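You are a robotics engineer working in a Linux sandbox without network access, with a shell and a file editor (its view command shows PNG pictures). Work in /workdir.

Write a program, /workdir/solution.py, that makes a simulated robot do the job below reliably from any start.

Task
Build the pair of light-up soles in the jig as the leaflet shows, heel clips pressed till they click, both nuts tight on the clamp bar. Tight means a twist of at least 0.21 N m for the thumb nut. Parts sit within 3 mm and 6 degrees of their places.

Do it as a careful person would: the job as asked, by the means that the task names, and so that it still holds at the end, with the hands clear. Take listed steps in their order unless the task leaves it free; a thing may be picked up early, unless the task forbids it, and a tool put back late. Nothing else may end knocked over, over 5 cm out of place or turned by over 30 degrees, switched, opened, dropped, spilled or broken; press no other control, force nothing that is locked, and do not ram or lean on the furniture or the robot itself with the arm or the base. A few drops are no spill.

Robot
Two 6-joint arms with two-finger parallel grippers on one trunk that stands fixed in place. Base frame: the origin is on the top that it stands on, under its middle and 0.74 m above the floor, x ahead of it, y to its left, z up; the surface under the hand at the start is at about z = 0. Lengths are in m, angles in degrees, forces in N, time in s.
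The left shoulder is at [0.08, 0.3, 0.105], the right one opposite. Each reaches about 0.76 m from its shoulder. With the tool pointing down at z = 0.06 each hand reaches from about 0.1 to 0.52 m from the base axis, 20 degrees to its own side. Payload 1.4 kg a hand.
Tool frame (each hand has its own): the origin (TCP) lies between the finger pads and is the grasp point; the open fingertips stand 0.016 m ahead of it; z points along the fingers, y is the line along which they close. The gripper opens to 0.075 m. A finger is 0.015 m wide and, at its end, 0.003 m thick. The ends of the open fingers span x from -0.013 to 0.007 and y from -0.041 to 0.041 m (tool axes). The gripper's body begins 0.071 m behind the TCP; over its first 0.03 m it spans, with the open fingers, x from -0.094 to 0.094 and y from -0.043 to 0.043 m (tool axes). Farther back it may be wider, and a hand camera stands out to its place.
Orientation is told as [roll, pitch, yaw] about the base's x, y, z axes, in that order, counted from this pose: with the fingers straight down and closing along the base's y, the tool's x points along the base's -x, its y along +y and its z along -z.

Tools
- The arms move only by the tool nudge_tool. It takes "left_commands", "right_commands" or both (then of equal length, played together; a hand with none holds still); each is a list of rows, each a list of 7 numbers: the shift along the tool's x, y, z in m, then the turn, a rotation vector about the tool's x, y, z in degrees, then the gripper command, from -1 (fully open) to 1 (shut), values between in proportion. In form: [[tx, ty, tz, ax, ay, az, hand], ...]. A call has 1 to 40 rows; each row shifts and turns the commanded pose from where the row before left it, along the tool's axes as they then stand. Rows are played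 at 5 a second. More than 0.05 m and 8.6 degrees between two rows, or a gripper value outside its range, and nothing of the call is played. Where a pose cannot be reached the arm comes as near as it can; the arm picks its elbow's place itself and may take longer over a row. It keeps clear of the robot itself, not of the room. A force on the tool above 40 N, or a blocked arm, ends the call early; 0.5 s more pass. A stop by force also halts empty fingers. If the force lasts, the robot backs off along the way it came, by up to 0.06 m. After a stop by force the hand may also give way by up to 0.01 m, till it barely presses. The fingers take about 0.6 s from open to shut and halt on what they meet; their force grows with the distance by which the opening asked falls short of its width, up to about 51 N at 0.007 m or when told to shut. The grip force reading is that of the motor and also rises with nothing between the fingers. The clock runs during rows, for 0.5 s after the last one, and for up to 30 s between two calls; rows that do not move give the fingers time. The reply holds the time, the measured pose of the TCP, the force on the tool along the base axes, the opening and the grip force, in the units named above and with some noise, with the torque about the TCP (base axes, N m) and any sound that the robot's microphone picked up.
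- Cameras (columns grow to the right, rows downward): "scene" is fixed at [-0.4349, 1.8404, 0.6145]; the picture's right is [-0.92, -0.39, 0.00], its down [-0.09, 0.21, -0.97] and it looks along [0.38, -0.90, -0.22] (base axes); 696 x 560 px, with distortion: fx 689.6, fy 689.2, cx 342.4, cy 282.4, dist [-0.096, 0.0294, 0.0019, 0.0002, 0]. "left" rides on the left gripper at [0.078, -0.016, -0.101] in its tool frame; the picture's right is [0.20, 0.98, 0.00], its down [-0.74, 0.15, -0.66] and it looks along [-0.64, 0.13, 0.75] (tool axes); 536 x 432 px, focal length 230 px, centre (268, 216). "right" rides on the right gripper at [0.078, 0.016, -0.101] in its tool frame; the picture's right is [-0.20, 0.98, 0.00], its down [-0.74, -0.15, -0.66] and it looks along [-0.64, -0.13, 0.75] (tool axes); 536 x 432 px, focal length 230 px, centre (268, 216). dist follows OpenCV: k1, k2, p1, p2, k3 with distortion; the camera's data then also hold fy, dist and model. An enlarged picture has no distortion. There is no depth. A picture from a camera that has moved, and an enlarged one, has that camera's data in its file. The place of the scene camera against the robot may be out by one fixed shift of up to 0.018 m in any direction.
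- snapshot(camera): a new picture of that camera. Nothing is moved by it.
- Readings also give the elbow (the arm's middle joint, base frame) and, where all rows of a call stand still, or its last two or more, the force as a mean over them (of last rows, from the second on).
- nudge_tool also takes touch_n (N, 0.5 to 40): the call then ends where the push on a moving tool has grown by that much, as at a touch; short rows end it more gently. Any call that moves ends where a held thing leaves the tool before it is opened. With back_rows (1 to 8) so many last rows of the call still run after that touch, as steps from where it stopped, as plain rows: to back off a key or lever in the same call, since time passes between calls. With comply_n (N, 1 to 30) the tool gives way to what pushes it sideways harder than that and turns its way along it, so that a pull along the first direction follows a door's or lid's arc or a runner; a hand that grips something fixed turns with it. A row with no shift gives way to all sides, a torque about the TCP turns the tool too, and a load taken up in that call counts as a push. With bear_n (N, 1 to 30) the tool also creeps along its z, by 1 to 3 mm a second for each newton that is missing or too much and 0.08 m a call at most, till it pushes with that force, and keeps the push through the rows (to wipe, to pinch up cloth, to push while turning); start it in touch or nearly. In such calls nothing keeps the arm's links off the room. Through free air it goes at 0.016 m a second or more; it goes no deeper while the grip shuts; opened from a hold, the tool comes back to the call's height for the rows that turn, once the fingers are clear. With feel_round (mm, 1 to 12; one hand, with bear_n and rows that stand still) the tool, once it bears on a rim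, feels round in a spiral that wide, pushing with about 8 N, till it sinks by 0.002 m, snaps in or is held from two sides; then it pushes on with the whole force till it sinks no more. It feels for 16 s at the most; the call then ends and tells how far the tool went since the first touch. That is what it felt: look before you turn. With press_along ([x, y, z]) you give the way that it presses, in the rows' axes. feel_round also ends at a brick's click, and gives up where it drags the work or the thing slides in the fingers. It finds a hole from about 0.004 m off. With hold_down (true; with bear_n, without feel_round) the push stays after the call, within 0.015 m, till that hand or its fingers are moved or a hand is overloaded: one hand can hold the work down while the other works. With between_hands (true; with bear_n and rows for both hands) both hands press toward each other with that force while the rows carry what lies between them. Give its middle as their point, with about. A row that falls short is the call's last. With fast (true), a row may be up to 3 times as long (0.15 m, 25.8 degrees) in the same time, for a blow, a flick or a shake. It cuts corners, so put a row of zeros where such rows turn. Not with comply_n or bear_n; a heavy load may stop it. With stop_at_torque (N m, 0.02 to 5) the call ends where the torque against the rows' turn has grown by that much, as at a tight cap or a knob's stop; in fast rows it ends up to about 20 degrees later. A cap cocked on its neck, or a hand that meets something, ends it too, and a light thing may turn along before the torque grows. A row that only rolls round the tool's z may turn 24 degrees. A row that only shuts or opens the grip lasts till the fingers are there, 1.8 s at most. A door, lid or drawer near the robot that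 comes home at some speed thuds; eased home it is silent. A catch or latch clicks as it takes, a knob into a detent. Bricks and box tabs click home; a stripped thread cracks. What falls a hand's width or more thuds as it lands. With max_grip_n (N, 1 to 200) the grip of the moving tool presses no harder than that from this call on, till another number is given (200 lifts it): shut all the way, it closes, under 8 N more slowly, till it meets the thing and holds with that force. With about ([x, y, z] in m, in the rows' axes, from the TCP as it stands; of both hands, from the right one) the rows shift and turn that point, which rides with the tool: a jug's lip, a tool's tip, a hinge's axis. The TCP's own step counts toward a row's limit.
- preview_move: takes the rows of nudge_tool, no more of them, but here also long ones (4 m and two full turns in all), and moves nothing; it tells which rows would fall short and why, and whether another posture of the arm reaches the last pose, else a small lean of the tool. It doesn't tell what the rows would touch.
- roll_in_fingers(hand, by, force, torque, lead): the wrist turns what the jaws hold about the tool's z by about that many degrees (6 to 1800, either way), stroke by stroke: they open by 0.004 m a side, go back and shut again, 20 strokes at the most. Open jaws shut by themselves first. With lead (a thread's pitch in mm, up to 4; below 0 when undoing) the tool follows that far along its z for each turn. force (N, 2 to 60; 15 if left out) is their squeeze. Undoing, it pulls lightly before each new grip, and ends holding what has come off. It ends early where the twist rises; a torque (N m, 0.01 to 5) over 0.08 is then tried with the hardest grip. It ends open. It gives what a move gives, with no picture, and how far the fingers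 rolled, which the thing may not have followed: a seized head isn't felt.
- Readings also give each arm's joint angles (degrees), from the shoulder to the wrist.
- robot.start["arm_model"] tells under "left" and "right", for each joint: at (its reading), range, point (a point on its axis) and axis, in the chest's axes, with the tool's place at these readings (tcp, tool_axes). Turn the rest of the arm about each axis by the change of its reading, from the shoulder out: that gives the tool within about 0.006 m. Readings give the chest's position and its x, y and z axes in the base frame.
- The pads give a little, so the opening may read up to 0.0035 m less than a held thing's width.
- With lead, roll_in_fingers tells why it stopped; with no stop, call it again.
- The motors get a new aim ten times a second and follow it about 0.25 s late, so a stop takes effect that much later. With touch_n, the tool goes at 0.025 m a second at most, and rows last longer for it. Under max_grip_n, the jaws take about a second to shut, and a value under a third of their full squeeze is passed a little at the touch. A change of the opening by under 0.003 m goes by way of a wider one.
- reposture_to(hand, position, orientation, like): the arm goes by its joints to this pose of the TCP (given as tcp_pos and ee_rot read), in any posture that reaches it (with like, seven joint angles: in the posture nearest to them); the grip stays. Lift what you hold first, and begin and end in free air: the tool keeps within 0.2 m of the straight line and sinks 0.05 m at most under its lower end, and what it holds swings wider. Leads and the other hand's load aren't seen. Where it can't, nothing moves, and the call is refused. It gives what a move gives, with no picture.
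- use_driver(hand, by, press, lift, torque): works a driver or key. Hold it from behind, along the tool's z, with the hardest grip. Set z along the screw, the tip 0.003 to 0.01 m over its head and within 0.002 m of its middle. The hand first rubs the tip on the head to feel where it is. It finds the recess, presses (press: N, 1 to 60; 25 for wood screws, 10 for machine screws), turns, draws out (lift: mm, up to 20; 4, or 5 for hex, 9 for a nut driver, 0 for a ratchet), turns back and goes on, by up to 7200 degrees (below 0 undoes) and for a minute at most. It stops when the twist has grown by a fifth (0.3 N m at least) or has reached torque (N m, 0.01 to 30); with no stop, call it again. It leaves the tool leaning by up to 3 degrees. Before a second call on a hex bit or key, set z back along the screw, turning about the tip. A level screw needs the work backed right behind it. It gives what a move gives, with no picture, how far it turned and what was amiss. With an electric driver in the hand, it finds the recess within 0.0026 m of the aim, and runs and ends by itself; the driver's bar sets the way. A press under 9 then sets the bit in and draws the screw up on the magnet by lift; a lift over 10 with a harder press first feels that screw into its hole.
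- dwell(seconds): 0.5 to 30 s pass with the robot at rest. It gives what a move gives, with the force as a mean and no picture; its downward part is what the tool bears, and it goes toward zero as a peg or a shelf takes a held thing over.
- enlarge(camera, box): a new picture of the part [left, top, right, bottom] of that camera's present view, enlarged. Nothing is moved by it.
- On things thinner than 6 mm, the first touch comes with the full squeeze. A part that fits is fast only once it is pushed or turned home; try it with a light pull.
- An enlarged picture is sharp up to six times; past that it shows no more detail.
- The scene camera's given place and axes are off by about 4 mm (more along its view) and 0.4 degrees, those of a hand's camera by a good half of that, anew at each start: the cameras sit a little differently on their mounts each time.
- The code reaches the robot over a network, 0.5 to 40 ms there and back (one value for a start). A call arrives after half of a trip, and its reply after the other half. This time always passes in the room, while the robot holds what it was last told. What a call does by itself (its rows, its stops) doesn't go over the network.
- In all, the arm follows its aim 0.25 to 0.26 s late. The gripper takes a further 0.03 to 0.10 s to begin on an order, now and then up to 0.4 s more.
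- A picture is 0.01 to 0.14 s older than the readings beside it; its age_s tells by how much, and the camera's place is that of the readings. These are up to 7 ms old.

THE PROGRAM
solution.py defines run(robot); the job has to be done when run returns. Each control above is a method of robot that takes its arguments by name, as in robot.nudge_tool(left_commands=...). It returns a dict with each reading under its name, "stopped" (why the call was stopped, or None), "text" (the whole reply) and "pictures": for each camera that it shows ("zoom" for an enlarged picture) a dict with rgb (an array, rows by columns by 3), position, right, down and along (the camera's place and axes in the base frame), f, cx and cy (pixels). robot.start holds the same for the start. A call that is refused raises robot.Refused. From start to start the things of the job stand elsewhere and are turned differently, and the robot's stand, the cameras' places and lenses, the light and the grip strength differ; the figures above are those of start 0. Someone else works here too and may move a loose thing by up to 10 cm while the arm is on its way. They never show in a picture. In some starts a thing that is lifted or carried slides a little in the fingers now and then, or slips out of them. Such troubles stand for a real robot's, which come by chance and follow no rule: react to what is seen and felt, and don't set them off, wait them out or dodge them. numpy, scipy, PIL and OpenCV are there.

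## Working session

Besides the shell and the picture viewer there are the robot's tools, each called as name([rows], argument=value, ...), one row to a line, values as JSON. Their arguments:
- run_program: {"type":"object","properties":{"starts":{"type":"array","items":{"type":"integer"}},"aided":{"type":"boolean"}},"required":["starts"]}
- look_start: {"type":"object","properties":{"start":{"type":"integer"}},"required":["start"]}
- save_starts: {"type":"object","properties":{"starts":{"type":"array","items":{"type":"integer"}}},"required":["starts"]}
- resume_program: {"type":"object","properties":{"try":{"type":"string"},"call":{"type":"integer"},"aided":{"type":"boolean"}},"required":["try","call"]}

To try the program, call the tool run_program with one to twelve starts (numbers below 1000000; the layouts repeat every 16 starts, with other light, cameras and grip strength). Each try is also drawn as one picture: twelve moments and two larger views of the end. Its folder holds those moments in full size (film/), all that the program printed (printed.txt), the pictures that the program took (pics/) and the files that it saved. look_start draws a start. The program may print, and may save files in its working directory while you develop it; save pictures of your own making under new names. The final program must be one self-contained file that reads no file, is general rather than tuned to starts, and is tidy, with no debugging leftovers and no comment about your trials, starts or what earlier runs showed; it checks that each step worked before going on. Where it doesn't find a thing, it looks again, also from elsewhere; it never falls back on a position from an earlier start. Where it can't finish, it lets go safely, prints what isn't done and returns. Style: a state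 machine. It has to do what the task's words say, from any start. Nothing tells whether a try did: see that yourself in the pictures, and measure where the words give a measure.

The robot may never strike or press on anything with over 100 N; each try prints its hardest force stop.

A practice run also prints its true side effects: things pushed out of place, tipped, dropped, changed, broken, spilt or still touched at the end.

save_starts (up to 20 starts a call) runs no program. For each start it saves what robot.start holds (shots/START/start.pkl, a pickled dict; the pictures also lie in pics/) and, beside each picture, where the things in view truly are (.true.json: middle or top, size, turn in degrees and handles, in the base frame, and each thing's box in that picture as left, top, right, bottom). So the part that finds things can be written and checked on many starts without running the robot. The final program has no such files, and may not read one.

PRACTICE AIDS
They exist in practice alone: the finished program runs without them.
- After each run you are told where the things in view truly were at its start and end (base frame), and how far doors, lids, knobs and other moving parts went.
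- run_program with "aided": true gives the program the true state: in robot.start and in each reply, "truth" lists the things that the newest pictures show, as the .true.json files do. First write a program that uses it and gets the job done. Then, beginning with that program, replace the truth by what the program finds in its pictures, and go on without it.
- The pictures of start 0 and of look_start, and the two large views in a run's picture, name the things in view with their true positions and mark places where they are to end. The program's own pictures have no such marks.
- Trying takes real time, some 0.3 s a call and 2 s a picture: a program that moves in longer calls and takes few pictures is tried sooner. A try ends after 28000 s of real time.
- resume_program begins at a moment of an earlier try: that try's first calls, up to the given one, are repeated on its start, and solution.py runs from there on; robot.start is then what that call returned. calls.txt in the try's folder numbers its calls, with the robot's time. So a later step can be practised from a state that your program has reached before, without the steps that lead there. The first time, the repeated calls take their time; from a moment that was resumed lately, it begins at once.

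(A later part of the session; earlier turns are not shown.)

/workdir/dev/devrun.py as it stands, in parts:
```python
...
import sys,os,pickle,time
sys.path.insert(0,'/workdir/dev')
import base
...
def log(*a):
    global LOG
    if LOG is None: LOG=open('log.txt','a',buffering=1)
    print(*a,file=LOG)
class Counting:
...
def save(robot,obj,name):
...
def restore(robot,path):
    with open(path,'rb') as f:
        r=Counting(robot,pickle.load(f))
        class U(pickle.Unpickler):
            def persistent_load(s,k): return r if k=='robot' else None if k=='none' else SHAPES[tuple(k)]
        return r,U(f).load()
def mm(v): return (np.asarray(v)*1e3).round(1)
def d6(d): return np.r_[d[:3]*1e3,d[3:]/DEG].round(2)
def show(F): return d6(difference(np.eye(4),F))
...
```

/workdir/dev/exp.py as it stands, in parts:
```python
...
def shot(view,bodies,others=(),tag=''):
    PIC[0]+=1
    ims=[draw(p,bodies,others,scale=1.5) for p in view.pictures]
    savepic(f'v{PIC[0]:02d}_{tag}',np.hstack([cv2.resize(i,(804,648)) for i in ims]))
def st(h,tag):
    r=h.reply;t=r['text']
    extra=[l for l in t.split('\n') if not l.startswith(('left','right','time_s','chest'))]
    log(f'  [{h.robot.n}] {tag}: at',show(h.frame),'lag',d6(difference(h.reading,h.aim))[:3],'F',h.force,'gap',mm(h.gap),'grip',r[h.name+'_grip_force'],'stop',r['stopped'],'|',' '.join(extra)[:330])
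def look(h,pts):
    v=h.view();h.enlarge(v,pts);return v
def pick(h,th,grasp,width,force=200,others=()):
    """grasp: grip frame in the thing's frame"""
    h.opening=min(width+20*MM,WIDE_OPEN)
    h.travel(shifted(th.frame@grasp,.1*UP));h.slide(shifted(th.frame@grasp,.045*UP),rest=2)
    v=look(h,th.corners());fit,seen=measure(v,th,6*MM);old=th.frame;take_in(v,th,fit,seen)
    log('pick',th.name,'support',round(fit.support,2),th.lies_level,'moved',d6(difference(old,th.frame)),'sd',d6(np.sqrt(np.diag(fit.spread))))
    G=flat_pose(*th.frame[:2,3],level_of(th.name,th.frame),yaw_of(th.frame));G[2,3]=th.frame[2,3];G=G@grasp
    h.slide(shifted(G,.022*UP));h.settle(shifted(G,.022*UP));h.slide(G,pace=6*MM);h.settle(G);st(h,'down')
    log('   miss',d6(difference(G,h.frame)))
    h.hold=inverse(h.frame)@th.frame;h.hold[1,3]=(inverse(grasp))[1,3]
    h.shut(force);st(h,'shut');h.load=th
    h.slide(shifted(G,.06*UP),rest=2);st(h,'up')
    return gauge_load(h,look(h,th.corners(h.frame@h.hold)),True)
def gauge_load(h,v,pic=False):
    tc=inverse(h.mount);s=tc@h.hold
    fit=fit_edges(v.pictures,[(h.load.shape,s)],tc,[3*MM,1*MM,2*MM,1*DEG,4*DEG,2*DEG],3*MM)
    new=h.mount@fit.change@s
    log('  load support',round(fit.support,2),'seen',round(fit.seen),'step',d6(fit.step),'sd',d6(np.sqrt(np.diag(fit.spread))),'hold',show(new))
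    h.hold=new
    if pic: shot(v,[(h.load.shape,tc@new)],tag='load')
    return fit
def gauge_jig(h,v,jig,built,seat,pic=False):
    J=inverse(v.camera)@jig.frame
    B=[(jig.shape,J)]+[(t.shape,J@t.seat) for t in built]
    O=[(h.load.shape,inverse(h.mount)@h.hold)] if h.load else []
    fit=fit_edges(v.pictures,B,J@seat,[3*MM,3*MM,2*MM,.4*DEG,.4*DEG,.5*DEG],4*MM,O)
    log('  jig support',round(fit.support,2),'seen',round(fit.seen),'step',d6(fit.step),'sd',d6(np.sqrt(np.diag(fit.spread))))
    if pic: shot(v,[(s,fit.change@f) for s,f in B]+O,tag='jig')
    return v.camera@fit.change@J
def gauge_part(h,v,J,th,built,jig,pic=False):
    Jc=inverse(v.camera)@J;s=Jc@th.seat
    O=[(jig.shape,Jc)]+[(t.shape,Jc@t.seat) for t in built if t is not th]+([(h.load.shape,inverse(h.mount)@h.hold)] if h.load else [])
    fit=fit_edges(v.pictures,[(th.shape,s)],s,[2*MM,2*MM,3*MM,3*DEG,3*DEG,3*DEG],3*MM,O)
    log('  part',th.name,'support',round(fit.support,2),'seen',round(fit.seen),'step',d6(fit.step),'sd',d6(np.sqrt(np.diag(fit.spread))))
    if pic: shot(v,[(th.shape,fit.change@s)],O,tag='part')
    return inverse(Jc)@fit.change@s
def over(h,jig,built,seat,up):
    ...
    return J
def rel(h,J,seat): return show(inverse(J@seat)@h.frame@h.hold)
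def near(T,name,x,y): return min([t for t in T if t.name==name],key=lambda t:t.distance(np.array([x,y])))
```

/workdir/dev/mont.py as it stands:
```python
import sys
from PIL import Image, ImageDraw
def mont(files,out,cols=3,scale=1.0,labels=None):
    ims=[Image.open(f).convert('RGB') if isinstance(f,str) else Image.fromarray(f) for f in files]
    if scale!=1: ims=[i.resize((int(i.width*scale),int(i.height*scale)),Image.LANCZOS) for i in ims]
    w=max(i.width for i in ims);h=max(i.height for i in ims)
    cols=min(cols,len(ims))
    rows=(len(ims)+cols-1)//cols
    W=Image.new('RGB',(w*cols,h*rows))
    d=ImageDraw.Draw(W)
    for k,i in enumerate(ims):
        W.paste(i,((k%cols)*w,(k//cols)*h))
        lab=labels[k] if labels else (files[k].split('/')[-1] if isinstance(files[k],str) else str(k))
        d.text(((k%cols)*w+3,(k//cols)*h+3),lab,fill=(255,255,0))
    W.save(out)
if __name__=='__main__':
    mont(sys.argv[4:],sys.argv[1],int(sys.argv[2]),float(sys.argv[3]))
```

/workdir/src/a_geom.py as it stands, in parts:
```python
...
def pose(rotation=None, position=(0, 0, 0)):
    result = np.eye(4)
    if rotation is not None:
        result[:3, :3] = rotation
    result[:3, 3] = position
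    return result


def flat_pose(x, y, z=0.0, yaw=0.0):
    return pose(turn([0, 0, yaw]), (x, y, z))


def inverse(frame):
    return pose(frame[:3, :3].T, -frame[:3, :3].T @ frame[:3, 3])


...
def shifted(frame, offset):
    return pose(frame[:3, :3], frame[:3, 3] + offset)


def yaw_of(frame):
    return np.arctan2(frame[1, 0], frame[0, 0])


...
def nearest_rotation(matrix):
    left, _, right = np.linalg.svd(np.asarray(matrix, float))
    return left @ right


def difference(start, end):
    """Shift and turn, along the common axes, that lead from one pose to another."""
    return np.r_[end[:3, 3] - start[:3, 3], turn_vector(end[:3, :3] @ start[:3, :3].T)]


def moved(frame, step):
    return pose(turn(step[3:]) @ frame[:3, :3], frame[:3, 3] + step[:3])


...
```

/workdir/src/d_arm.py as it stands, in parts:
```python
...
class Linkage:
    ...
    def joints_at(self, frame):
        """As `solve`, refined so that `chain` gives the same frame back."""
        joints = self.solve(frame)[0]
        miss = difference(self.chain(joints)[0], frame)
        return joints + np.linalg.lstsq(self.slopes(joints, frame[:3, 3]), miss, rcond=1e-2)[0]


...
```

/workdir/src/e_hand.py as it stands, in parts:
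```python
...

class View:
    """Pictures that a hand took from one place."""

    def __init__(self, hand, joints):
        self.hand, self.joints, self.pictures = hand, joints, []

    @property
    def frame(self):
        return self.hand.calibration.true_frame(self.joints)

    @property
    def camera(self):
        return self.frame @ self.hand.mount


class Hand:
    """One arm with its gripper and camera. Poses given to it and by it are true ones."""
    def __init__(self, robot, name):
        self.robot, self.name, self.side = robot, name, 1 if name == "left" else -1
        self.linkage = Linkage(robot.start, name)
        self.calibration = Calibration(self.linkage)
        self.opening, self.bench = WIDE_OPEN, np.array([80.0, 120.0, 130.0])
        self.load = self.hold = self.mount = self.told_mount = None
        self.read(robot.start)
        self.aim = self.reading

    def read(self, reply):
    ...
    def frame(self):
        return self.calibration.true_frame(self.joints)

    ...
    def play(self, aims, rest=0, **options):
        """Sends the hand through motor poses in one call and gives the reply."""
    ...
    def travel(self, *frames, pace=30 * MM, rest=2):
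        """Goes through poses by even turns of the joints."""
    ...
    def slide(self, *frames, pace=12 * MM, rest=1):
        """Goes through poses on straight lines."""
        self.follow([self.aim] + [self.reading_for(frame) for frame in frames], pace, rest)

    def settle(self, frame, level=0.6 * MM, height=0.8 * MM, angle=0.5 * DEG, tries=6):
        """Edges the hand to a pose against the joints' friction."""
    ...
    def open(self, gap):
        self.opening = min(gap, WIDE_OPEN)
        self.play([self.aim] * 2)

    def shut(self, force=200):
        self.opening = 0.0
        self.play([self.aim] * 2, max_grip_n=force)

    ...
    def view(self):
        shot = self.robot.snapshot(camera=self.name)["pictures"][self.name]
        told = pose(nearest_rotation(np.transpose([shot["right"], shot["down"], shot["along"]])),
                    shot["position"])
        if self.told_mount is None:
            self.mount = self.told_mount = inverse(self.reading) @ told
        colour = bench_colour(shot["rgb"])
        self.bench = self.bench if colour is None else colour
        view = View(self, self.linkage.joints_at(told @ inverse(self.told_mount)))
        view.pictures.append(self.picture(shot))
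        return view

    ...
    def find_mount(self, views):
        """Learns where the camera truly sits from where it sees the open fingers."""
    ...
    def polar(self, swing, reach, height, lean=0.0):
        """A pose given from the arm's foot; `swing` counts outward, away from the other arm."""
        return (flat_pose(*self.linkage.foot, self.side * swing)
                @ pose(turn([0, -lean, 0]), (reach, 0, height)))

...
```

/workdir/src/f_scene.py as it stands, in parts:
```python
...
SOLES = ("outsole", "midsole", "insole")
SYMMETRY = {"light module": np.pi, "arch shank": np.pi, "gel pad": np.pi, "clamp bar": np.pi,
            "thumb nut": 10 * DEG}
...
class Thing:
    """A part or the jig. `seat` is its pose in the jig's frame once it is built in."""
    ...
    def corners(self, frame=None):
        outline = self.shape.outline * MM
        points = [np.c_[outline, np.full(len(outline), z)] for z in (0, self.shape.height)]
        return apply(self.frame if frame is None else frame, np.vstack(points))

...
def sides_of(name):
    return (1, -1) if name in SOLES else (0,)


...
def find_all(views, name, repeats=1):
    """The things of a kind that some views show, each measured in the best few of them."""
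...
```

View /workdir/runs/010_start0/v02_jig.png

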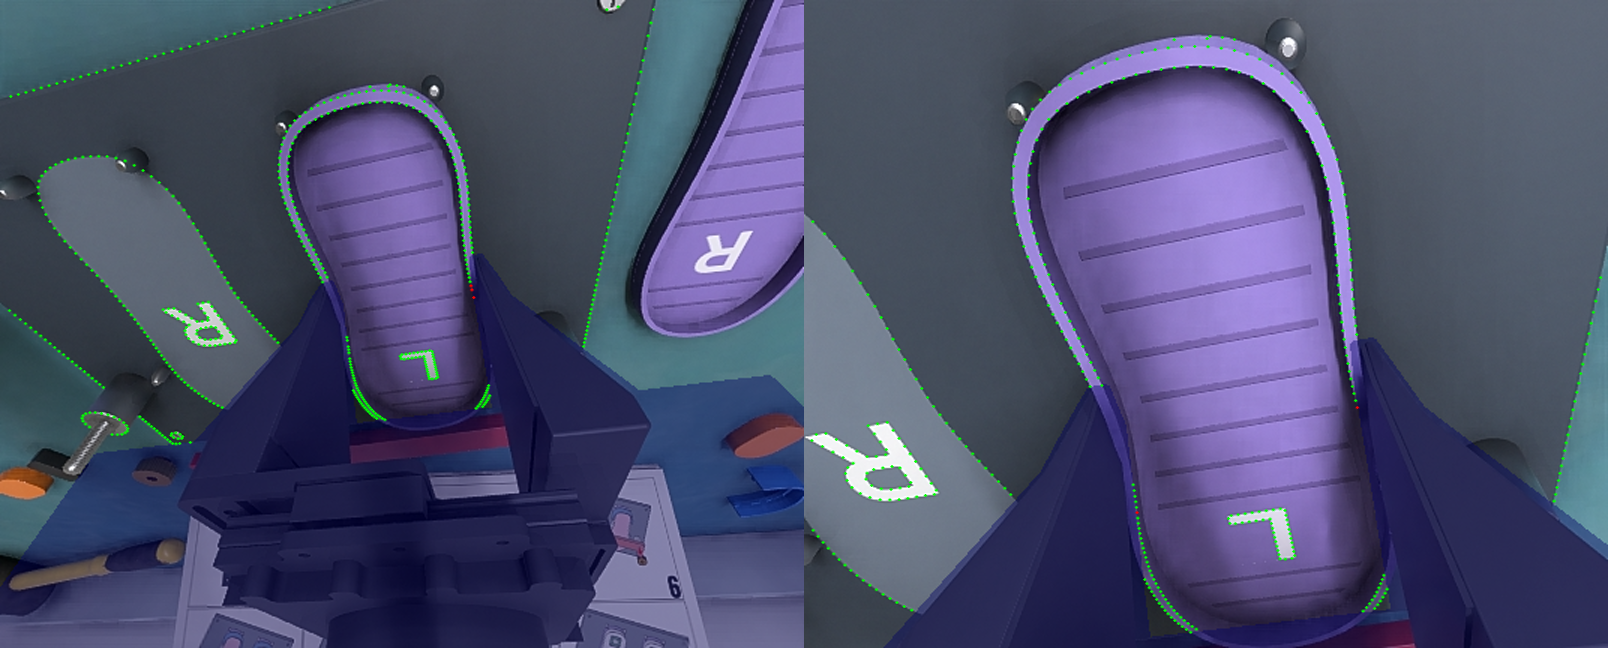

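```bash
cd /workdir; cat > solution.py <<'EOF'
import sys
sys.path.insert(0,'/workdir/dev')
from exp import *
def put(h,jig,built,th,seat,up,F=6):
    J=over(h,jig,built,seat,up)
    G=J@seat@inverse(h.hold);h.settle(shifted(G,up*UP));log('rel',rel(h,J,seat))
    h.slide(shifted(G,1*MM*UP),pace=3*MM);st(h,'slide');log('rel',rel(h,J,seat))
    h.play([h.aim]*4,bear_n=F);st(h,'bear');log('rel',rel(h,J,seat))
    h.play([h.aim]*2);st(h,'still');log('rel',rel(h,J,seat))
    h.open(h.gap+.012);st(h,'open');h.load=None;h.slide(shifted(G,.06*UP),rest=2);th.seat=seat;built.append(th)
    v=look(h,th.corners(J@seat));J=gauge_jig(h,v,Thing('jig',0,J),built,seat);th.seat=gauge_part(h,v,J,th,built,jig,True)
def run(robot):
    robot,(hands,T,built)=restore(robot,'/workdir/runs/010_start0/ck_a.pkl');h=hands[1];jig=T[0]
    th=near(T,'outsole',.3,.05);seat=flat_pose(0,-SLOT*MM,12*MM)
    pick(h,th,flat_pose(-.015,-0.001,3*MM),.058)
    put(h,jig,built,th,seat,14*MM);o=th
    th=near(T,'midsole',.25,-.46);seat=flat_pose(*o.seat[:2,3],15*MM,yaw_of(o.seat))
    pick(h,th,flat_pose(-.015,-0.001,10*MM),.058)
    put(h,jig,built,th,seat,12*MM)
    save(robot,(hands,T,built),'a')
    m=th
    th=near(T,'arch shank',.46,-.42);seat=flat_pose(*m.seat[:2,3],m.seat[2,3],yaw_of(m.seat))@flat_pose(-12.9*MM,.5*MM,8*MM)
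    pick(h,th,flat_pose(0,0,5.5*MM),.018)
    J=over(h,jig,built,seat,15*MM)
    G=J@seat@inverse(h.hold);h.settle(shifted(G,14*MM*UP));log('rel',rel(h,J,seat))
    save(robot,(hands,T,built,J,seat),'b')
    h.play([h.aim]*8,bear_n=3);st(h,'bear');log('rel',rel(h,J,seat))
    v=look(h,th.corners(J@seat));gauge_load(h,v);J=gauge_jig(h,v,Thing('jig',0,J),built,seat,True);log('  rel',show(inverse(J@seat)@v.frame@h.hold))
EOF
```

```text
(no output)
```

resume_program(try="010_start0", call=93)

```text
start 0: the program ran to its end; ended at 246 s after 97 calls; force stops 0; side effects: sole mid r is still touched; sole shank1 is still touched; picture: runs/011_start0/film.png
truly, at the start (base frame, m): lilac outsole middle [0.305, -0.354, 0.006], turned -86.0 degrees; white midsole middle [0.184, 0.166, 0.012], turned -92.0 degrees; light module middle [0.473, 0.02, 0.006], turned -175.0 degrees; arch shank middle [0.345, 0.146, 0.006], turned -118.0 degrees; gel pad middle [0.519, 0.146, 0.006], turned 153.0 degrees; pink insole middle [0.256, 0.271, 0.02], turned -98.0 degrees; lilac outsole middle [0.305, 0.054, 0.006], turned -93.0 degrees; white midsole middle [0.244, -0.461, 0.012], turned -93.0 degrees; light module middle [0.423, -0.654, 0.006], turned 19.0 degrees; arch shank middle [0.455, -0.421, 0.006], turned -66.0 degrees; gel pad middle [0.478, -0.483, 0.006], turned 105.0 degrees; pink insole middle [0.289, -0.556, 0.02], turned -90.0 degrees; clamp bar middle [0.476, -0.164, 0.006], turned -88.0 degrees; heel clip middle [0.617, 0.19, 0.01], turned -173.0 degrees; thumb nut middle [0.395, 0.238, 0.008], turned -64.0 degrees; heel clip middle [0.376, -0.463, 0.01], turned 93.0 degrees
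truly, at the end (base frame, m): lilac outsole middle [0.329, -0.095, 0.018], turned -90.0 degrees; white midsole middle [0.184, 0.166, 0.012], turned -92.0 degrees; light module middle [0.473, 0.02, 0.006], turned -175.0 degrees; arch shank middle [0.345, 0.146, 0.006], turned -118.0 degrees; gel pad middle [0.519, 0.146, 0.006], turned 153.0 degrees; pink insole middle [0.256, 0.271, 0.02], turned -98.0 degrees; lilac outsole middle [0.33, -0.204, 0.017], turned -90.0 degrees; white midsole middle [0.329, -0.204, 0.027], turned -90.0 degrees; arch shank middle [0.316, -0.203, 0.034], turned -90.0 degrees; gel pad middle [0.478, -0.483, 0.006], turned 105.0 degrees; pink insole middle [0.289, -0.556, 0.02], turned -90.0 degrees; clamp bar middle [0.476, -0.164, 0.006], turned -88.0 degrees; heel clip middle [0.617, 0.19, 0.01], turned -173.0 degrees; thumb nut middle [0.395, 0.238, 0.008], turned -64.0 degrees; heel clip middle [0.376, -0.463, 0.01], turned 93.0 degrees; thumb nut middle [0.474, -0.34, 0.008], turned -61.0 degrees
```

```bash
cd /workdir; cat runs/011_start0/log.txt | cut -c1-330; ls runs/011_start0
```

```text
pick outsole support 1.0 True moved [ 1.62  1.83 -0.15  0.   -0.01  0.25] sd [0.07 0.04 0.17 0.31 0.13 0.05]
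  [102] down: at [301.73  56.2    3.03  -0.03   0.07  -2.61] lag [-0.2  -0.59 -1.21] F [ 0.6 -1.  -0.3] gap 74.8 grip 0.0 stop None | 
   miss [ 0.02  0.21  0.18 -0.03  0.07 -0.17]
  [103] shut: at [301.84  56.12   2.95   0.07   0.06  -2.51] lag [-0.31 -0.51 -1.11] F [-0.3 -0.2  0.9] gap 59.2 grip 51.1 stop None | 
  [104] up: at [302.29  56.91  60.85   0.07   0.05  -2.51] lag [-0.42 -0.71  1.51] F [ 0.   0.6 -0.4] gap 59.2 grip 50.9 stop None | 
  load support 1.0 seen 541 step [ 1.9   0.13  0.06 -0.12 -0.19 -0.15] sd [0.07 0.05 0.17 0.41 0.14 0.07] hold [16.91  1.08 -3.06 -0.09 -0.26  0.01]
  load support 0.97 seen 535 step [ 0.03 -0.02 -0.06 -0.15 -0.11 -0.01] sd [0.08 0.05 0.17 0.46 0.14 0.07] hold [16.94  1.05 -3.09 -0.24 -0.38  0.  ]
  jig support 0.95 seen 1535 step [ 1.77 -0.45 -0.54 -0.04  0.06 -0.  ] sd [0.04 0.04 0.06 0.04 0.05 0.02]
  rel [-1.8   3.7  36.76  0.32 -0.56 -0.04]
  load support 0.99 seen 541 step [0.01 0.02 0.01 0.08 0.01 0.  ] sd [0.07 0.05 0.17 0.43 0.14 0.07] hold [16.96  1.08 -3.09 -0.16 -0.37  0.01]
  jig support 0.94 seen 1180 step [ 0.41 -0.25 -0.17  0.01  0.09 -0.  ] sd [0.05 0.06 0.06 0.05 0.06 0.03]
  rel [-1.63  1.56 13.48  0.16  0.08 -0.05]
rel [ 0.32 -0.42 13.7   0.08  0.03 -0.08]
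  [118] slide: at [ 329.8  -204.76   15.54    0.31    0.39    0.4 ] lag [-0.93 -0.04  0.03] F [-0.4  0.3  0.2] gap 59.2 grip 51.1 stop None | 
rel [ 1.27  0.06  1.09  0.16 -0.17  0.12]
  [119] bear: at [ 329.54 -204.85   14.77    0.31    0.29    0.4 ] lag [0. 0. 0.] F [ 1.5 -0.5  4.3] gap 59.2 grip 50.6 stop None | 
rel [ 1.02 -0.04  0.34  0.15 -0.27  0.12]
  [120] still: at [ 329.54 -204.85   14.77    0.31    0.29    0.4 ] lag [0. 0. 0.] F [0.7 0.3 5.1] gap 59.2 grip 51.4 stop None | 
rel [ 1.02 -0.04  0.34  0.15 -0.27  0.12]
  [121] open: at [ 330.66 -204.46   12.56    0.31    0.29    0.4 ] lag [-0.82 -0.3   1.65] F [ 0.5 -0.5  1.2] gap 71.0 grip 0.1 stop None | 
  jig support 0.96 seen 2650 step [-1.22  0.83  0.12 -0.33 -0.27  0.11] sd [0.03 0.03 0.06 0.03 0.04 0.02]
  part outsole support 1.0 seen 930 step [-0.12  0.16  0.34  0.07  0.12  0.04] sd [0.07 0.04 0.17 0.32 0.14 0.05]
pick midsole support 1.0 True moved [-0.33  1.12 -0.44  0.01  0.07  0.17] sd [0.09 0.08 0.15 0.25 0.11 0.05]
  [133] down: at [ 245.43 -460.4    10.46   -0.21    0.16   -2.31] lag [ 0.13  0.02 -0.38] F [-0.3  0.5  0.5] gap 74.7 grip 0.0 stop None | 
   miss [-0.15  0.01  0.49 -0.21  0.17 -0.09]
  [134] shut: at [ 245.22 -460.51   10.04   -0.11    0.16   -2.41] lag [0.32 0.09 0.02] F [-0.4  0.1  0.6] gap 59.6 grip 50.6 stop None | 
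  [135] up: at [ 245.1  -459.43   66.56    0.21    0.52   -2.33] lag [ 0.41 -0.71  2.39] F [0.1 0.3 0.1] gap 59.6 grip 50.7 stop None | 
  load support 0.94 seen 643 step [ 1.74  0.25  0.38  0.15  0.2  -0.25] sd [0.11 0.06 0.16 0.28 0.12 0.06] hold [ 16.89   1.21 -10.11   0.37   0.06  -0.16]
  load support 0.99 seen 641 step [ 0.04 -0.02 -0.02 -0.03  0.09 -0.02] sd [0.1  0.06 0.15 0.29 0.13 0.06] hold [ 16.91   1.18 -10.16   0.33   0.15  -0.18]
  jig support 0.94 seen 1631 step [ 1.45 -0.27 -0.45 -0.03  0.07  0.07] sd [0.04 0.04 0.06 0.04 0.05 0.02]
  rel [-2.22  1.5  34.71  0.34  0.13  0.01]
  load support 1.0 seen 645 step [ 0.02  0.   -0.02 -0.01  0.04  0.01] sd [0.09 0.05 0.15 0.28 0.12 0.06] hold [ 16.93   1.18 -10.19   0.32   0.19  -0.17]
  jig support 0.93 seen 1397 step [ 0.05  0.39 -0.22 -0.01  0.05  0.09] sd [0.04 0.05 0.06 0.04 0.06 0.02]
  rel [-0.77  1.17 11.79  0.03  0.02  0.12]
rel [ 0.23  0.04 11.84 -0.05  0.05  0.15]
  [150] slide: at [ 329.07 -204.03   32.76   -0.31   -0.37    0.8 ] lag [-1.05  0.07 -5.35] F [2.5 0.4 3.6] gap 59.4 grip 50.7 stop None | 
rel [ 1.37 -0.05  8.38  0.04 -0.35  0.14]
  [151] bear: at [ 329.17 -204.03   32.56   -0.31   -0.37    0.7 ] lag [0. 0. 0.] F [1.5 1.  4.8] gap 59.4 grip 50.8 stop None | 
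rel [ 1.47 -0.09  8.18  0.04 -0.34  0.04]
  [152] still: at [ 329.18 -203.92   32.47   -0.21   -0.37    0.7 ] lag [-0.   -0.1   0.08] F [ 0.7 -0.2  4.1] gap 59.4 grip 50.9 stop None | 
rel [ 1.48  0.05  8.09  0.14 -0.35  0.04]
  [153] open: at [ 330.65 -203.31   28.39   -0.22   -0.47    0.8 ] lag [-1.07 -0.52  3.13] F [0.6 0.1 0. ] gap 71.4 grip 0.1 stop None | 
  jig support 0.92 seen 2781 step [-0.88  0.5   0.64 -0.41 -0.27  0.03] sd [0.03 0.02 0.05 0.03 0.04 0.02]
  part midsole support 1.0 seen 1014 step [-0.06  0.17  0.32  0.22  0.18 -0.1 ] sd [0.1  0.08 0.15 0.26 0.11 0.05]
CK a call 156 t 207.9
pick arch shank support 0.9 True moved [ 1.95  0.08 -0.   -0.    0.    0.14] sd [0.58 0.29 1.   1.26 0.9  0.54]
  [170] down: at [ 470.17 -419.39    5.18   -0.03    0.03   24.08] lag [0.56 0.09 1.42] F [ 0.4 -0.1 -0.1] gap 38.4 grip 0.0 stop None | 
   miss [-0.39 -0.11 -0.28 -0.04  0.02  0.03]
  [171] shut: at [ 470.13 -419.62    7.38   -0.02    0.03   23.78] lag [ 0.56  0.28 -0.78] F [-0.8 -0.8 -0.1] gap 16.5 grip 50.3 stop None | 
  [172] up: at [ 469.77 -419.28   61.99    0.05    0.24   23.77] lag [ 0.61 -0.01  2.55] F [ 0.2  0.1 -0.4] gap 16.5 grip 51.1 stop None | 
  load support 0.69 seen 68 step [ 1.24  0.26 -1.28  0.11  0.9  -0.08] sd [0.95 0.46 1.31 0.93 1.27 1.68] hold [ 1.56  0.27 -6.5   0.13  0.87 -0.1 ]
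  load support 0.91 seen 68 step [ 0.66 -0.18 -0.92  0.01 -0.49  0.08] sd [0.61 0.35 1.01 0.92 1.07 1.5 ] hold [ 2.27  0.09 -7.41  0.14  0.39 -0.02]
  jig support 0.89 seen 2478 step [ 1.21  0.46 -0.35 -0.35 -0.14  0.13] sd [0.04 0.03 0.07 0.03 0.04 0.02]
  rel [-2.03 -0.25 37.73  0.68 -0.65 -0.06]
  load support 0.76 seen 68 step [ 0.11 -0.03 -0.16 -0.03 -0.24 -0.03] sd [0.63 0.35 1.08 0.95 1.21 1.53] hold [ 2.42  0.06 -7.57  0.11  0.15 -0.06]
  jig support 0.9 seen 2306 step [ 0.39 -0.52 -0.15  0.1   0.06 -0.15] sd [0.04 0.03 0.06 0.03 0.04 0.02]
  rel [-1.79  1.59 14.49 -0.05 -0.09  0.19]
rel [ 0.46  0.08 14.28 -0.14 -0.25  0.11]
CK b call 187 t 244.1
  [188] bear: at [ 330.57 -202.84   34.78   -0.37   -0.33   -0.  ] lag [0. 0. 0.] F [1.1 0.6 4.7] gap 16.5 grip 50.8 stop None | 
rel [ 1.25 -0.65  4.43 -0.03 -0.15 -0.29]
  load support 0.62 seen 68 step [ 0.02 -0.04  0.01  0.05  0.29 -0.08] sd [0.92 0.4  1.34 0.94 1.22 1.66] hold [ 2.4   0.02 -7.57  0.16  0.44 -0.14]
  jig support 0.87 seen 2163 step [ 0.24  0.63 -0.59 -0.   -0.32 -0.08] sd [0.04 0.04 0.07 0.04 0.05 0.02]
  rel [-0.26  0.21  5.13  0.12  0.53 -0.26]
calls.txt
ck_a.pkl
ck_b.pkl
film
film.png
log.txt
pics
printed.txt
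solution.py
v01_load.png
v02_jig.png
v03_part.png
v04_load.png
v05_jig.png
v06_part.png
v07_load.png
v08_jig.png
v09_jig.png
```

```bash
cd /workdir; python3 - <<'EOF'
p='src/e_hand.py';s=open(p).read()
s=s.replace('''        self.load = self.hold = self.mount = self.told_mount = None
        self.read(robot.start)
        self.aim = self.reading
''','''        self.load = self.hold = None
        self.read(robot.start)
        self.aim = self.reading
        self.mount = self.told_mount = inverse(self.reading) @ told_pose(robot.start["pictures"][name])
''')
s=s.replace('''        told = pose(nearest_rotation(np.transpose([shot["right"], shot["down"], shot["along"]])),
                    shot["position"])
        if self.told_mount is None:
            self.mount = self.told_mount = inverse(self.reading) @ told
''','')
s=s.replace("self.linkage.joints_at(told @ inverse(self.told_mount))","self.linkage.joints_at(told_pose(shot) @ inverse(self.told_mount))")
s=s.replace('''class View:''','''def told_pose(shot):
    axes = np.transpose([shot["right"], shot["down"], shot["along"]])
    return pose(nearest_rotation(axes), shot["position"])


class View:''')
open(p,'w').write(s)
p='dev/exp.py';s=open(p).read()
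s=s.replace('''    h.hold=inverse(h.frame)@th.frame;h.hold[1,3]=(inverse(grasp))[1,3]
    h.shut(force);st(h,'shut');h.load=th
''','''    h.shut(force);st(h,'shut');h.load=th
    h.hold=inverse(h.frame)@th.frame;h.hold[1,3]=(inverse(grasp))[1,3]
''')
s=s.replace('''def rel(h''','''def descend(h,G,heights):
    for z in heights:
        miss=difference(h.frame,shifted(G,z*UP));n=max(1,int(abs(miss[2])/(4*MM)))
        h.play([moved(h.aim,miss*(i+1)/n) for i in range(n)],rest=1)
        log('   desc',mm(z),d6(difference(shifted(G,z*UP),h.frame)))
def put(h,jig,built,th,seat,up,F=6):
    J=over(h,jig,built,seat,up+12*MM)
    G=J@seat@inverse(h.hold);descend(h,G,up+np.array([8,4,0,-4,-8])*MM)
    h.play([h.aim]*6,bear_n=F);st(h,'bear');log('rel',rel(h,J,seat))
    h.open(h.gap+.012);st(h,'open');h.load=None;h.slide(shifted(G,.06*UP),rest=2);th.seat=seat;built.append(th)
    v=look(h,th.corners(J@seat));J=gauge_jig(h,v,Thing('jig',0,J),built,seat);th.seat=gauge_part(h,v,J,th,built,jig,True)
def rel(h''')
open(p,'w').write(s)
EOF
cat > solution.py <<'EOF'
import sys
sys.path.insert(0,'/workdir/dev')
from exp import *
def run(robot):
    robot=Counting(robot)
    hands=[Hand(robot,h) for h in HANDS]
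    for h in hands: h.travel(h.polar(60*DEG,.2,.15))
    h=hands[1];V=[]
    for r,z,lean,sw in((.17,.15,0,np.arange(80,-61,-28)),(.32,.15,4,np.arange(-60,81,20)),(.45,.15,16,np.arange(80,-61,-20))):
        for a in sw:
            h.travel(h.polar(a*DEG,r,z,lean*DEG),pace=.04);V.append(h.view())
    h.find_mount(V);T=[];built=[]
    for name in ('jig','outsole','midsole','clamp bar','insole','heel clip','gel pad','light module','arch shank','thumb nut'):
        T+=find_all(V,name,4 if SHAPES[name,sides_of(name)[0]].radius>.05 and name!='insole' else 1)
    h.travel(h.polar(0,.25,.15));jig=T[0]
    th=near(T,'outsole',.3,-.35);seat=flat_pose(0,SLOT*MM,12*MM)
    pick(h,th,flat_pose(-.015,0.001,3*MM),.058)
    put(h,jig,built,th,seat,14*MM)
    th=near(T,'outsole',.3,.05);seat=flat_pose(0,-SLOT*MM,12*MM)
    pick(h,th,flat_pose(-.015,-0.001,3*MM),.058)
    put(h,jig,built,th,seat,14*MM);o=th
    th=near(T,'midsole',.25,-.46);seat=flat_pose(*o.seat[:2,3],15*MM,yaw_of(o.seat))
    pick(h,th,flat_pose(-.015,-0.001,10*MM),.058)
    put(h,jig,built,th,seat,12*MM)
    save(robot,(hands,T,built),'a')
    m=th
    th=near(T,'gel pad',.48,-.48);seat=flat_pose(*m.seat[:2,3],m.seat[2,3],yaw_of(m.seat))@flat_pose(40*MM,.5*MM,8*MM)
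    pick(h,th,flat_pose(0,0,5.5*MM),.044)
    J=over(h,jig,built,seat,26*MM)
    save(robot,(hands,T,built,J,seat),'b')
    G=J@seat@inverse(h.hold);descend(h,shifted(G,[.0015,.001,0]),np.array([22,18,14])*MM)
    h.play([h.aim]*2,bear_n=6,feel_round=4);st(h,'feel');log(h.reply['text']);log('rel',rel(h,J,seat))
    v=look(h,th.corners(J@seat));gauge_load(h,v);J=gauge_jig(h,v,Thing('jig',0,J),built,seat,True);log('  rel',show(inverse(J@seat)@v.frame@h.hold))
EOF
```

```text
(no output)
```

run_program(starts=[0])

```text
start 0: the program ran to its end; ended at 267 s after 198 calls; force stops 0; side effects: sole gel1 is still touched; picture: runs/012_start0/film.png
truly, at the start (base frame, m): lilac outsole middle [0.305, -0.354, 0.006], turned -86.0 degrees; white midsole middle [0.184, 0.166, 0.012], turned -92.0 degrees; light module middle [0.473, 0.02, 0.006], turned -175.0 degrees; arch shank middle [0.345, 0.146, 0.006], turned -118.0 degrees; gel pad middle [0.519, 0.146, 0.006], turned 153.0 degrees; pink insole middle [0.256, 0.271, 0.02], turned -98.0 degrees; lilac outsole middle [0.305, 0.054, 0.006], turned -93.0 degrees; white midsole middle [0.244, -0.461, 0.012], turned -93.0 degrees; light module middle [0.423, -0.654, 0.006], turned 19.0 degrees; arch shank middle [0.455, -0.421, 0.006], turned -66.0 degrees; gel pad middle [0.478, -0.483, 0.006], turned 105.0 degrees; pink insole middle [0.289, -0.556, 0.02], turned -90.0 degrees; clamp bar middle [0.476, -0.164, 0.006], turned -88.0 degrees; heel clip middle [0.617, 0.19, 0.01], turned -173.0 degrees; thumb nut middle [0.395, 0.238, 0.008], turned -64.0 degrees; heel clip middle [0.376, -0.463, 0.01], turned 93.0 degrees
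truly, at the end (base frame, m): lilac outsole middle [0.331, -0.095, 0.018], turned -90.0 degrees; white midsole middle [0.184, 0.166, 0.012], turned -92.0 degrees; light module middle [0.473, 0.02, 0.006], turned -175.0 degrees; arch shank middle [0.345, 0.146, 0.006], turned -118.0 degrees; gel pad middle [0.519, 0.146, 0.006], turned 153.0 degrees; pink insole middle [0.256, 0.271, 0.02], turned -98.0 degrees; lilac outsole middle [0.33, -0.205, 0.018], turned -90.0 degrees; white midsole middle [0.33, -0.206, 0.027], turned -90.0 degrees; arch shank middle [0.455, -0.421, 0.006], turned -66.0 degrees; gel pad middle [0.376, -0.205, 0.041], turned 90.0 degrees; pink insole middle [0.289, -0.556, 0.02], turned -90.0 degrees; clamp bar middle [0.476, -0.164, 0.006], turned -88.0 degrees; heel clip middle [0.617, 0.19, 0.01], turned -173.0 degrees; thumb nut middle [0.395, 0.238, 0.008], turned -64.0 degrees; heel clip middle [0.376, -0.463, 0.01], turned 93.0 degrees; thumb nut middle [0.474, -0.34, 0.008], turned -61.0 degrees
```

```bash
cd /workdir; grep -v "^left\|^right_j\|^chest" runs/012_start0/log.txt | sed 's/ sd \[.*\] hold/ hold/; s/ sd \[.*//' | cut -c1-330
```

```text
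pick outsole support 1.0 True moved [ 0.21 -0.74 -0.45 -0.01  0.06 -0.08]
  [63] down: at [ 305.04 -355.18    2.36   -0.08    0.18    4.05] lag [0.72 0.6  0.74] F [-0.1 -0.2 -0.1] gap 75.1 grip 0.1 stop None | 
   miss [-0.4  -0.4  -0.53 -0.09  0.18 -0.06]
  [64] shut: at [ 305.3  -355.07    2.83   -0.08    0.28    4.05] lag [0.45 0.5  0.24] F [-0.6  0.4  0. ] gap 59.5 grip 51.0 stop None | 
  [65] up: at [ 305.3  -354.48   60.46    0.02    0.46    4.05] lag [ 0.14 -0.21  1.71] F [ 1.1 -0.1 -0.8] gap 59.5 grip 51.4 stop None | 
  load support 0.98 seen 507 step [0.82 0.02 0.28 0.01 0.37 0.14] hold [15.98 -0.94 -2.68  0.08  0.12  0.19]
  load support 0.98 seen 495 step [ 0.01 -0.01  0.01 -0.09  0.13  0.01] hold [15.99 -0.95 -2.71 -0.01  0.25  0.2 ]
  jig support 1.0 seen 1119 step [ 0.6  -0.62 -0.63 -0.16  0.01  0.09]
  rel [-0.94  0.3  48.08  0.04  0.08 -0.17]
  load support 0.98 seen 507 step [ 0.01  0.01  0.01 -0.03  0.02  0.01] hold [15.99 -0.94 -2.7  -0.04  0.27  0.22]
  jig support 0.99 seen 1023 step [ 1.14 -0.22  0.19 -0.05 -0.02 -0.1 ]
  rel [-0.7   0.66 25.68  0.12 -0.01 -0.11]
   desc 22.0 [-0.76 -0.44 -1.01 -0.28 -0.21  0.16]
   desc 18.0 [-0.82  1.11  0.24 -0.07  0.09  0.18]
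   desc 14.0 [ 0.81 -0.85  0.16  0.02  0.07  0.08]
   desc 10.0 [-0.55 -0.73 -0.36  0.02  0.07  0.18]
   desc 6.0 [ 0.86 -0.12 -0.17  0.12 -0.21 -0.13]
  [82] bear: at [329.92 -94.29  14.1   -0.01  -0.44  -0.19] lag [0. 0. 0.] F [1.1 0.8 5.4] gap 59.5 grip 50.6 stop None | 
rel [ 0.93  0.14 -0.03  0.12 -0.21 -0.13]
  [83] open: at [329.41 -94.87  11.96   0.08  -0.65  -0.2 ] lag [0.41 0.43 1.65] F [ 0.6 -1.   3.5] gap 71.4 grip 0.0 stop None | 
  jig support 0.96 seen 2118 step [-0.33 -0.47  0.15  0.1   0.03 -0.17]
  part outsole support 1.0 seen 885 step [ 0.1   0.01  0.12 -0.09 -0.13  0.04]
pick outsole support 1.0 True moved [ 1.63  0.59 -0.14 -0.01 -0.    0.23]
  [99] down: at [302.63  53.82   3.32  -0.02   0.01  -2.77] lag [ 0.06 -0.37 -2.19] F [-0.7 -0.6  0.3] gap 75.0 grip 0.0 stop None | 
   miss [ 0.32 -0.26  0.39 -0.02  0.01 -0.08]
  [100] shut: at [303.13  53.83   3.32   0.08   0.1   -2.76] lag [-0.41 -0.4  -2.19] F [-0.2  0.8  0.3] gap 59.2 grip 51.2 stop None | 
  [101] up: at [303.09  53.55  59.09  -0.3    0.41  -2.76] lag [-0.52  0.35  2.79] F [-0.1 -0.1  0.2] gap 59.2 grip 51.1 stop None | 
  load support 1.0 seen 547 step [ 2.02  0.12 -0.15 -0.15 -0.1  -0.16] hold [16.2   1.07 -3.49 -0.23 -0.2  -0.09]
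  load support 0.98 seen 545 step [-0.01 -0.01 -0.02 -0.08  0.14 -0.01] hold [16.19  1.05 -3.56 -0.31 -0.07 -0.09]
  jig support 0.94 seen 1636 step [ 1.56 -0.89 -0.43 -0.    0.25 -0.19]
  rel [-3.01  2.73 48.76  0.26 -0.52  0.12]
  load support 0.97 seen 551 step [ 0.02  0.02 -0.04 -0.06 -0.01  0.03] hold [16.2   1.07 -3.59 -0.37 -0.08 -0.06]
  jig support 0.94 seen 1432 step [ 0.44 -0.31 -0.25  0.    0.02 -0.06]
  rel [-0.85  0.92 25.2  -0.03  0.14  0.1 ]
   desc 22.0 [ 1.41  0.19  0.44  0.03 -0.08  0.06]
   desc 18.0 [-0.97 -1.05 -1.06  0.05  0.22 -0.14]
   desc 14.0 [ 0.53 -0.63  0.82  0.03 -0.08 -0.04]
   desc 10.0 [-0.21 -0.52  0.11  0.03 -0.07 -0.04]
   desc 6.0 [ 0.44  0.74  1.03  0.13 -0.17 -0.04]
  [118] bear: at [ 329.72 -205.25   15.22    0.54    0.32   -0.05] lag [0. 0. 0.] F [0.6 0.1 6.1] gap 59.2 grip 50.6 stop None | 
rel [ 0.31  0.63  0.3   0.14 -0.07 -0.04]
  [119] open: at [ 330.28 -204.77   12.33    0.25    0.15   -0.05] lag [-0.42 -0.31  2.18] F [ 1.6 -0.3  3.3] gap 71.2 grip 0.0 stop None | 
  jig support 0.93 seen 2626 step [-1.21  0.26  0.94 -0.09 -0.1   0.03]
  part outsole support 1.0 seen 930 step [ 0.04 -0.08 -0.07 -0.14 -0.15 -0.12]
pick midsole support 1.0 True moved [ 0.03  0.73 -0.62  0.01  0.09  0.1 ]
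  [133] down: at [ 245.66 -461.25    9.87   -0.07    0.07   -2.36] lag [-0.29  0.38 -0.44] F [ 0.6 -0.3  1.3] gap 74.9 grip 0.1 stop None | 
   miss [ 0.23 -0.16  0.06 -0.07  0.07  0.1 ]
  [134] shut: at [ 245.57 -460.83    9.35    0.04    0.06   -2.46] lag [-0.19 -0.05  0.06] F [-0.4  0.   0.3] gap 59.9 grip 51.8 stop None | 
  [135] up: at [ 244.1  -460.6    67.96    0.14    0.24   -2.57] lag [ 1.02 -0.39  1.31] F [ 0.1  0.2 -1.2] gap 59.9 grip 50.9 stop None | 
  load support 0.95 seen 643 step [1.43 0.11 0.29 0.21 0.08 0.02] hold [16.3   1.15 -9.26  0.18  0.06  0.02]
  load support 0.98 seen 643 step [ 0.02 -0.   -0.02 -0.05  0.07 -0.02] hold [16.31  1.14 -9.3   0.14  0.13  0.  ]
  jig support 0.95 seen 1745 step [ 1.03 -0.03 -0.45  0.02  0.28 -0.03]
  rel [-1.75 -0.35 45.35  0.2  -0.11 -0.18]
  load support 0.99 seen 645 step [ 0.02 -0.02  0.01  0.03  0.05 -0.  ] hold [16.32  1.12 -9.31  0.16  0.18 -0.  ]
  jig support 0.94 seen 1545 step [ 0.71 -1.1  -0.16  0.09  0.02 -0.19]
  rel [-0.26  1.35 24.53  0.23  0.04  0.08]
   desc 20.0 [ 0.63  0.75  1.83 -0.14 -0.3   0.11]
   desc 16.0 [ 0.12 -0.7  -0.14  0.05  0.26  0.23]
   desc 12.0 [ 0.74  0.02 -0.66  0.06 -0.02  0.02]
   desc 8.0 [-0.35  0.14  0.5   0.07  0.08  0.02]
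   desc 4.0 [-0.56 -0.06  0.32  0.06 -0.02  0.02]
  [157] bear: at [ 328.84 -206.22   24.25    0.13   -0.05   -0.24] lag [0. 0. 0.] F [1.3 0.9 5.7] gap 59.9 grip 50.1 stop None | 
rel [-0.21 -0.36  0.64  0.16 -0.22 -0.08]
  [158] open: at [ 327.14 -206.74   19.67   -0.07   -0.24   -0.25] lag [1.31 0.42 3.45] F [ 0.4 -0.3  0.8] gap 72.0 grip 0.1 stop None | 
  jig support 0.81 seen 2754 step [-2.03  0.03  1.02 -0.11 -0.09 -0.  ]
  part midsole support 1.0 seen 1014 step [ 0.07 -0.17 -0.2  -0.27 -0.16  0.09]
CK a call 161 t 212.3
pick gel pad support 0.89 True moved [ 2.03 -1.47 -0.1   0.    0.    0.15]
  [179] down: at [ 493.02 -481.79    4.77   -0.1    -0.37   14.75] lag [1.6  0.18 0.6 ] F [0.8 0.3 0.3] gap 63.6 grip 0.1 stop None | 
   miss [-1.53 -0.17 -0.57 -0.05 -0.38  0.18]
  [180] shut: at [ 493.59 -481.41    5.46   -0.27   -0.59   14.66] lag [ 1.04 -0.18  0.  ] F [-0.5  0.7  0.1] gap 42.7 grip 50.7 stop None | 
  [181] up: at [ 485.34 -477.94   22.36   -0.27   -0.6    14.66] lag [0. 0. 0.] F [-0.9 -0.4 -0.8] gap 42.7 grip 51.0 stop None | 
  load support 0.23 seen 145 step [-1.43  0.35 -0.43 -0.14 -0.92  0.48] hold [-0.51  0.35 -6.05  0.2  -0.37  0.39]
  load support 0.28 seen 147 step [ 0.11 -0.04 -0.36 -0.09  0.77  0.42] hold [-0.49  0.3  -6.4   0.12  0.41  0.81]
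  jig support 0.86 seen 1880 step [-0.19 -0.7   0.28  0.14  0.23 -0.21]
  rel [ 0.55 -0.85 49.47 -0.26  0.4   0.6 ]
  load support 0.2 seen 145 step [ 0.08  0.19  0.04  0.04 -0.4  -0.14] hold [-0.36  0.49 -6.36  0.15  0.    0.67]
  jig support 0.83 seen 1925 step [ 0.82 -0.05 -0.69  0.18  0.06  0.06]
  rel [-1.33  0.44 26.3  -0.33 -0.31 -0.28]
CK b call 192 t 245.2
   desc 22.0 [-0.95 -0.33  1.22  0.04 -0.29 -0.18]
   desc 18.0 [ 1.12  0.79 -0.16  0.04 -0.38 -0.18]
   desc 14.0 [ 0.3   0.07 -0.19  0.04  0.    0.12]
  [196] feel: at [ 386.01 -203.14   39.51    0.37   -0.87    0.04] lag [0. 0. 0.] F [ 0.2 -0.5  7.3] gap 42.7 grip 50.8 stop None | the right tool went since the first touch: [-0.0001, -0.0012, -0.0004]
time_s: 266.5
right_tcp_pos: [0.3718, -0.2089, 0.0561]
right_ee_rot: [-1.8, 2.7, -2.1]
right_ft_force: [0.2, -0.5, 7.3]
right_mean force: [-0.01, 0.04, 6.61]
right_torque: [-0.09, -0.13, -0.02]
right_finger_gap: 0.0427
right_grip_force: 50.8
right_elbow: [0.1874, -0.2672, 0.3435]
right joints allow a turn about the tool's z of: [100.0, -140.0]
the right tool went since the first touch: [-0.0001, -0.0012, -0.0004]
rel [ 1.33  1.45 10.86  0.16 -1.2   0.71]
  load support 0.26 seen 145 step [ 0.04 -0.12  0.2   0.03 -0.88 -0.06] hold [-0.23  0.38 -6.17  0.17 -0.88  0.61]
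  jig support 0.83 seen 1741 step [-0.04  0.88  0.81 -0.27  0.35  0.13]
  rel [ 1.44  0.43 10.26  0.41 -2.35  0.52]
```

```bash
cd /workdir; ls runs/012_start0/*.png; python3 dev/mont.py tmp/a.png 1 0.8 runs/012_start0/v10_load.png runs/012_start0/v12_jig.png
```

```text
runs/012_start0/film.png
runs/012_start0/v01_load.png
runs/012_start0/v02_jig.png
runs/012_start0/v03_part.png
runs/012_start0/v04_load.png
runs/012_start0/v05_jig.png
runs/012_start0/v06_part.png
runs/012_start0/v07_load.png
runs/012_start0/v08_jig.png
runs/012_start0/v09_part.png
runs/012_start0/v10_load.png
runs/012_start0/v11_jig.png
runs/012_start0/v12_jig.png
```

View /workdir/tmp/a.png

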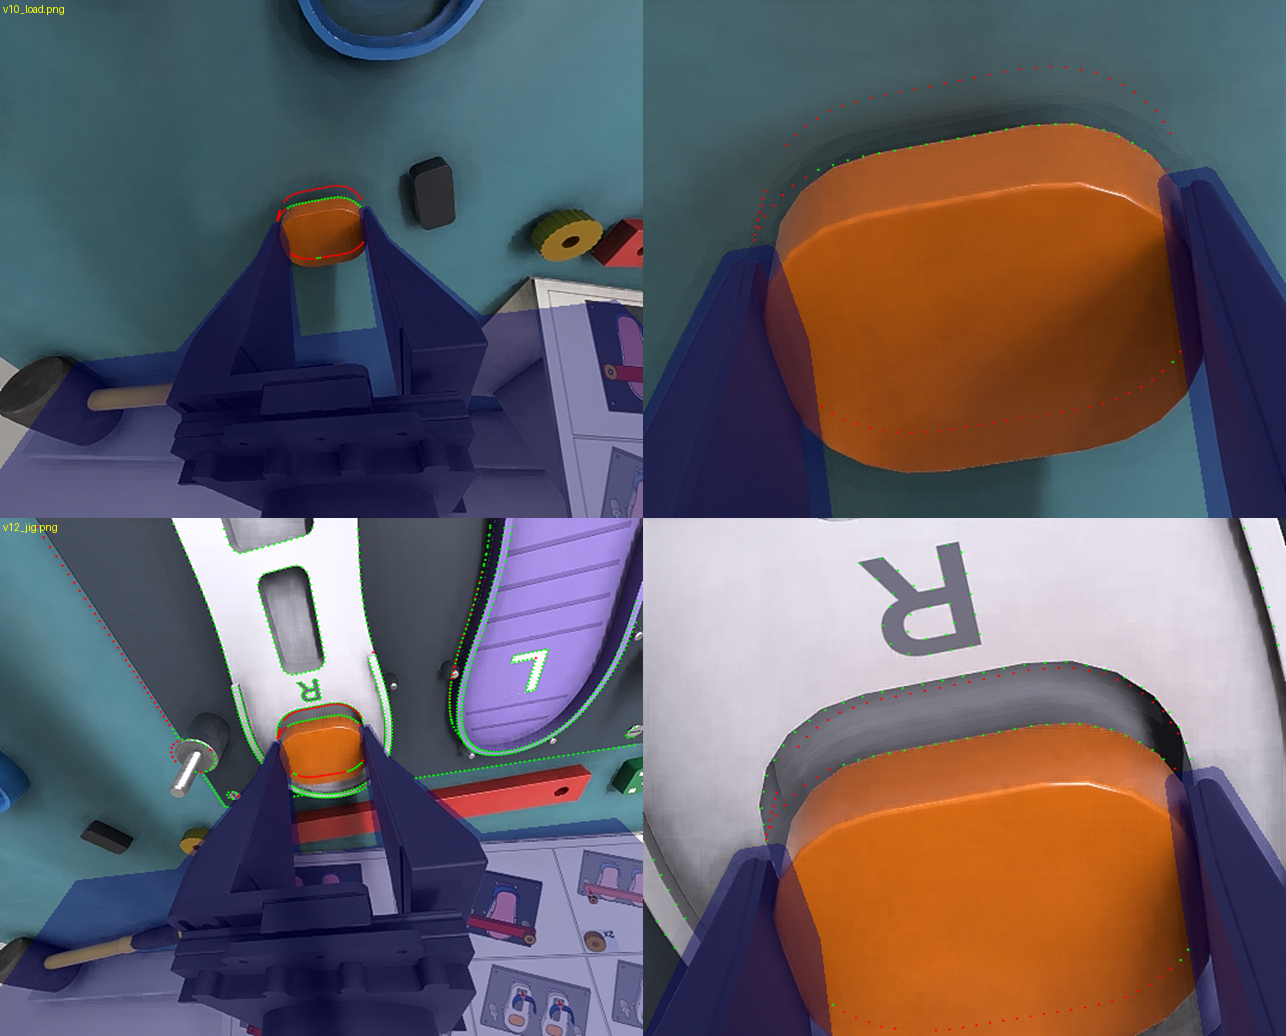

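```bash
cd /workdir; ls runs/012_start0/pics | grep png | tail -14 | tr '\n' ' '; sed -n 160,183p runs/012_start0/calls.txt | tr '\n' ';'; df -h /workdir | tail -1; du -sh runs; cat runs/012_start0/pics/$(ls runs/012_start0/pics | grep json | tail -1)
```

```text
173_right.png 174_zoom.png 184_right.png 185_zoom.png 189_right.png 190_zoom.png 208_right.png 209_zoom.png 214_right.png 215_zoom.png 218_right.png 219_zoom.png 225_right.png 226_zoom.png 160 212.3 s snapshot;161 212.4 s enlarge;162 215.4 s nudge_tool;163 218.8 s nudge_tool;164 218.8 s snapshot;165 218.8 s enlarge;166 220.6 s nudge_tool;167 221.4 s nudge_tool;168 222.1 s nudge_tool;169 222.8 s nudge_tool;170 223.6 s nudge_tool;171 224.3 s nudge_tool;172 225.0 s nudge_tool;173 227.1 s nudge_tool;174 227.8 s nudge_tool;175 228.8 s nudge_tool;176 229.7 s nudge_tool;177 230.4 s nudge_tool;178 231.3 s nudge_tool;179 232.2 s nudge_tool;180 233.8 s nudge_tool;181 235.2 s nudge_tool;182 235.2 s snapshot;183 235.2 s enlarge;/dev/vda        252G  3.1G   79G   4% /
781M	runs
{"position": [0.2982, -0.1872, 0.1593], "right": [0.2365, 0.9708, -0.0402], "down": [0.7642, -0.1603, 0.6247], "along": [0.6, -0.1785, -0.7798], "f": 1141.6, "cx": 282.9, "cy": 426.9, "age_s": 0.042}
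```

```bash
cd /workdir; cd runs/012_start0/pics; python3 ../../../dev/mont.py /workdir/tmp/a.png 2 1 189_right.png 190_zoom.png; cat 189_right.json 208_right.json
```

```text
{"position": [0.3805, -0.4149, 0.1881], "right": [0.0302, 0.9994, -0.0152], "down": [0.7938, -0.0147, 0.608], "along": [0.6074, -0.0304, -0.7938], "f": 230.0, "cx": 268.0, "cy": 216.0, "age_s": 0.05}{"position": [0.395, -0.4759, 0.1454], "right": [-0.0165, 0.9998, -0.0069], "down": [0.7938, 0.0173, 0.6079], "along": [0.6079, 0.0045, -0.794], "f": 230.0, "cx": 268.0, "cy": 216.0, "age_s": 0.049}
```

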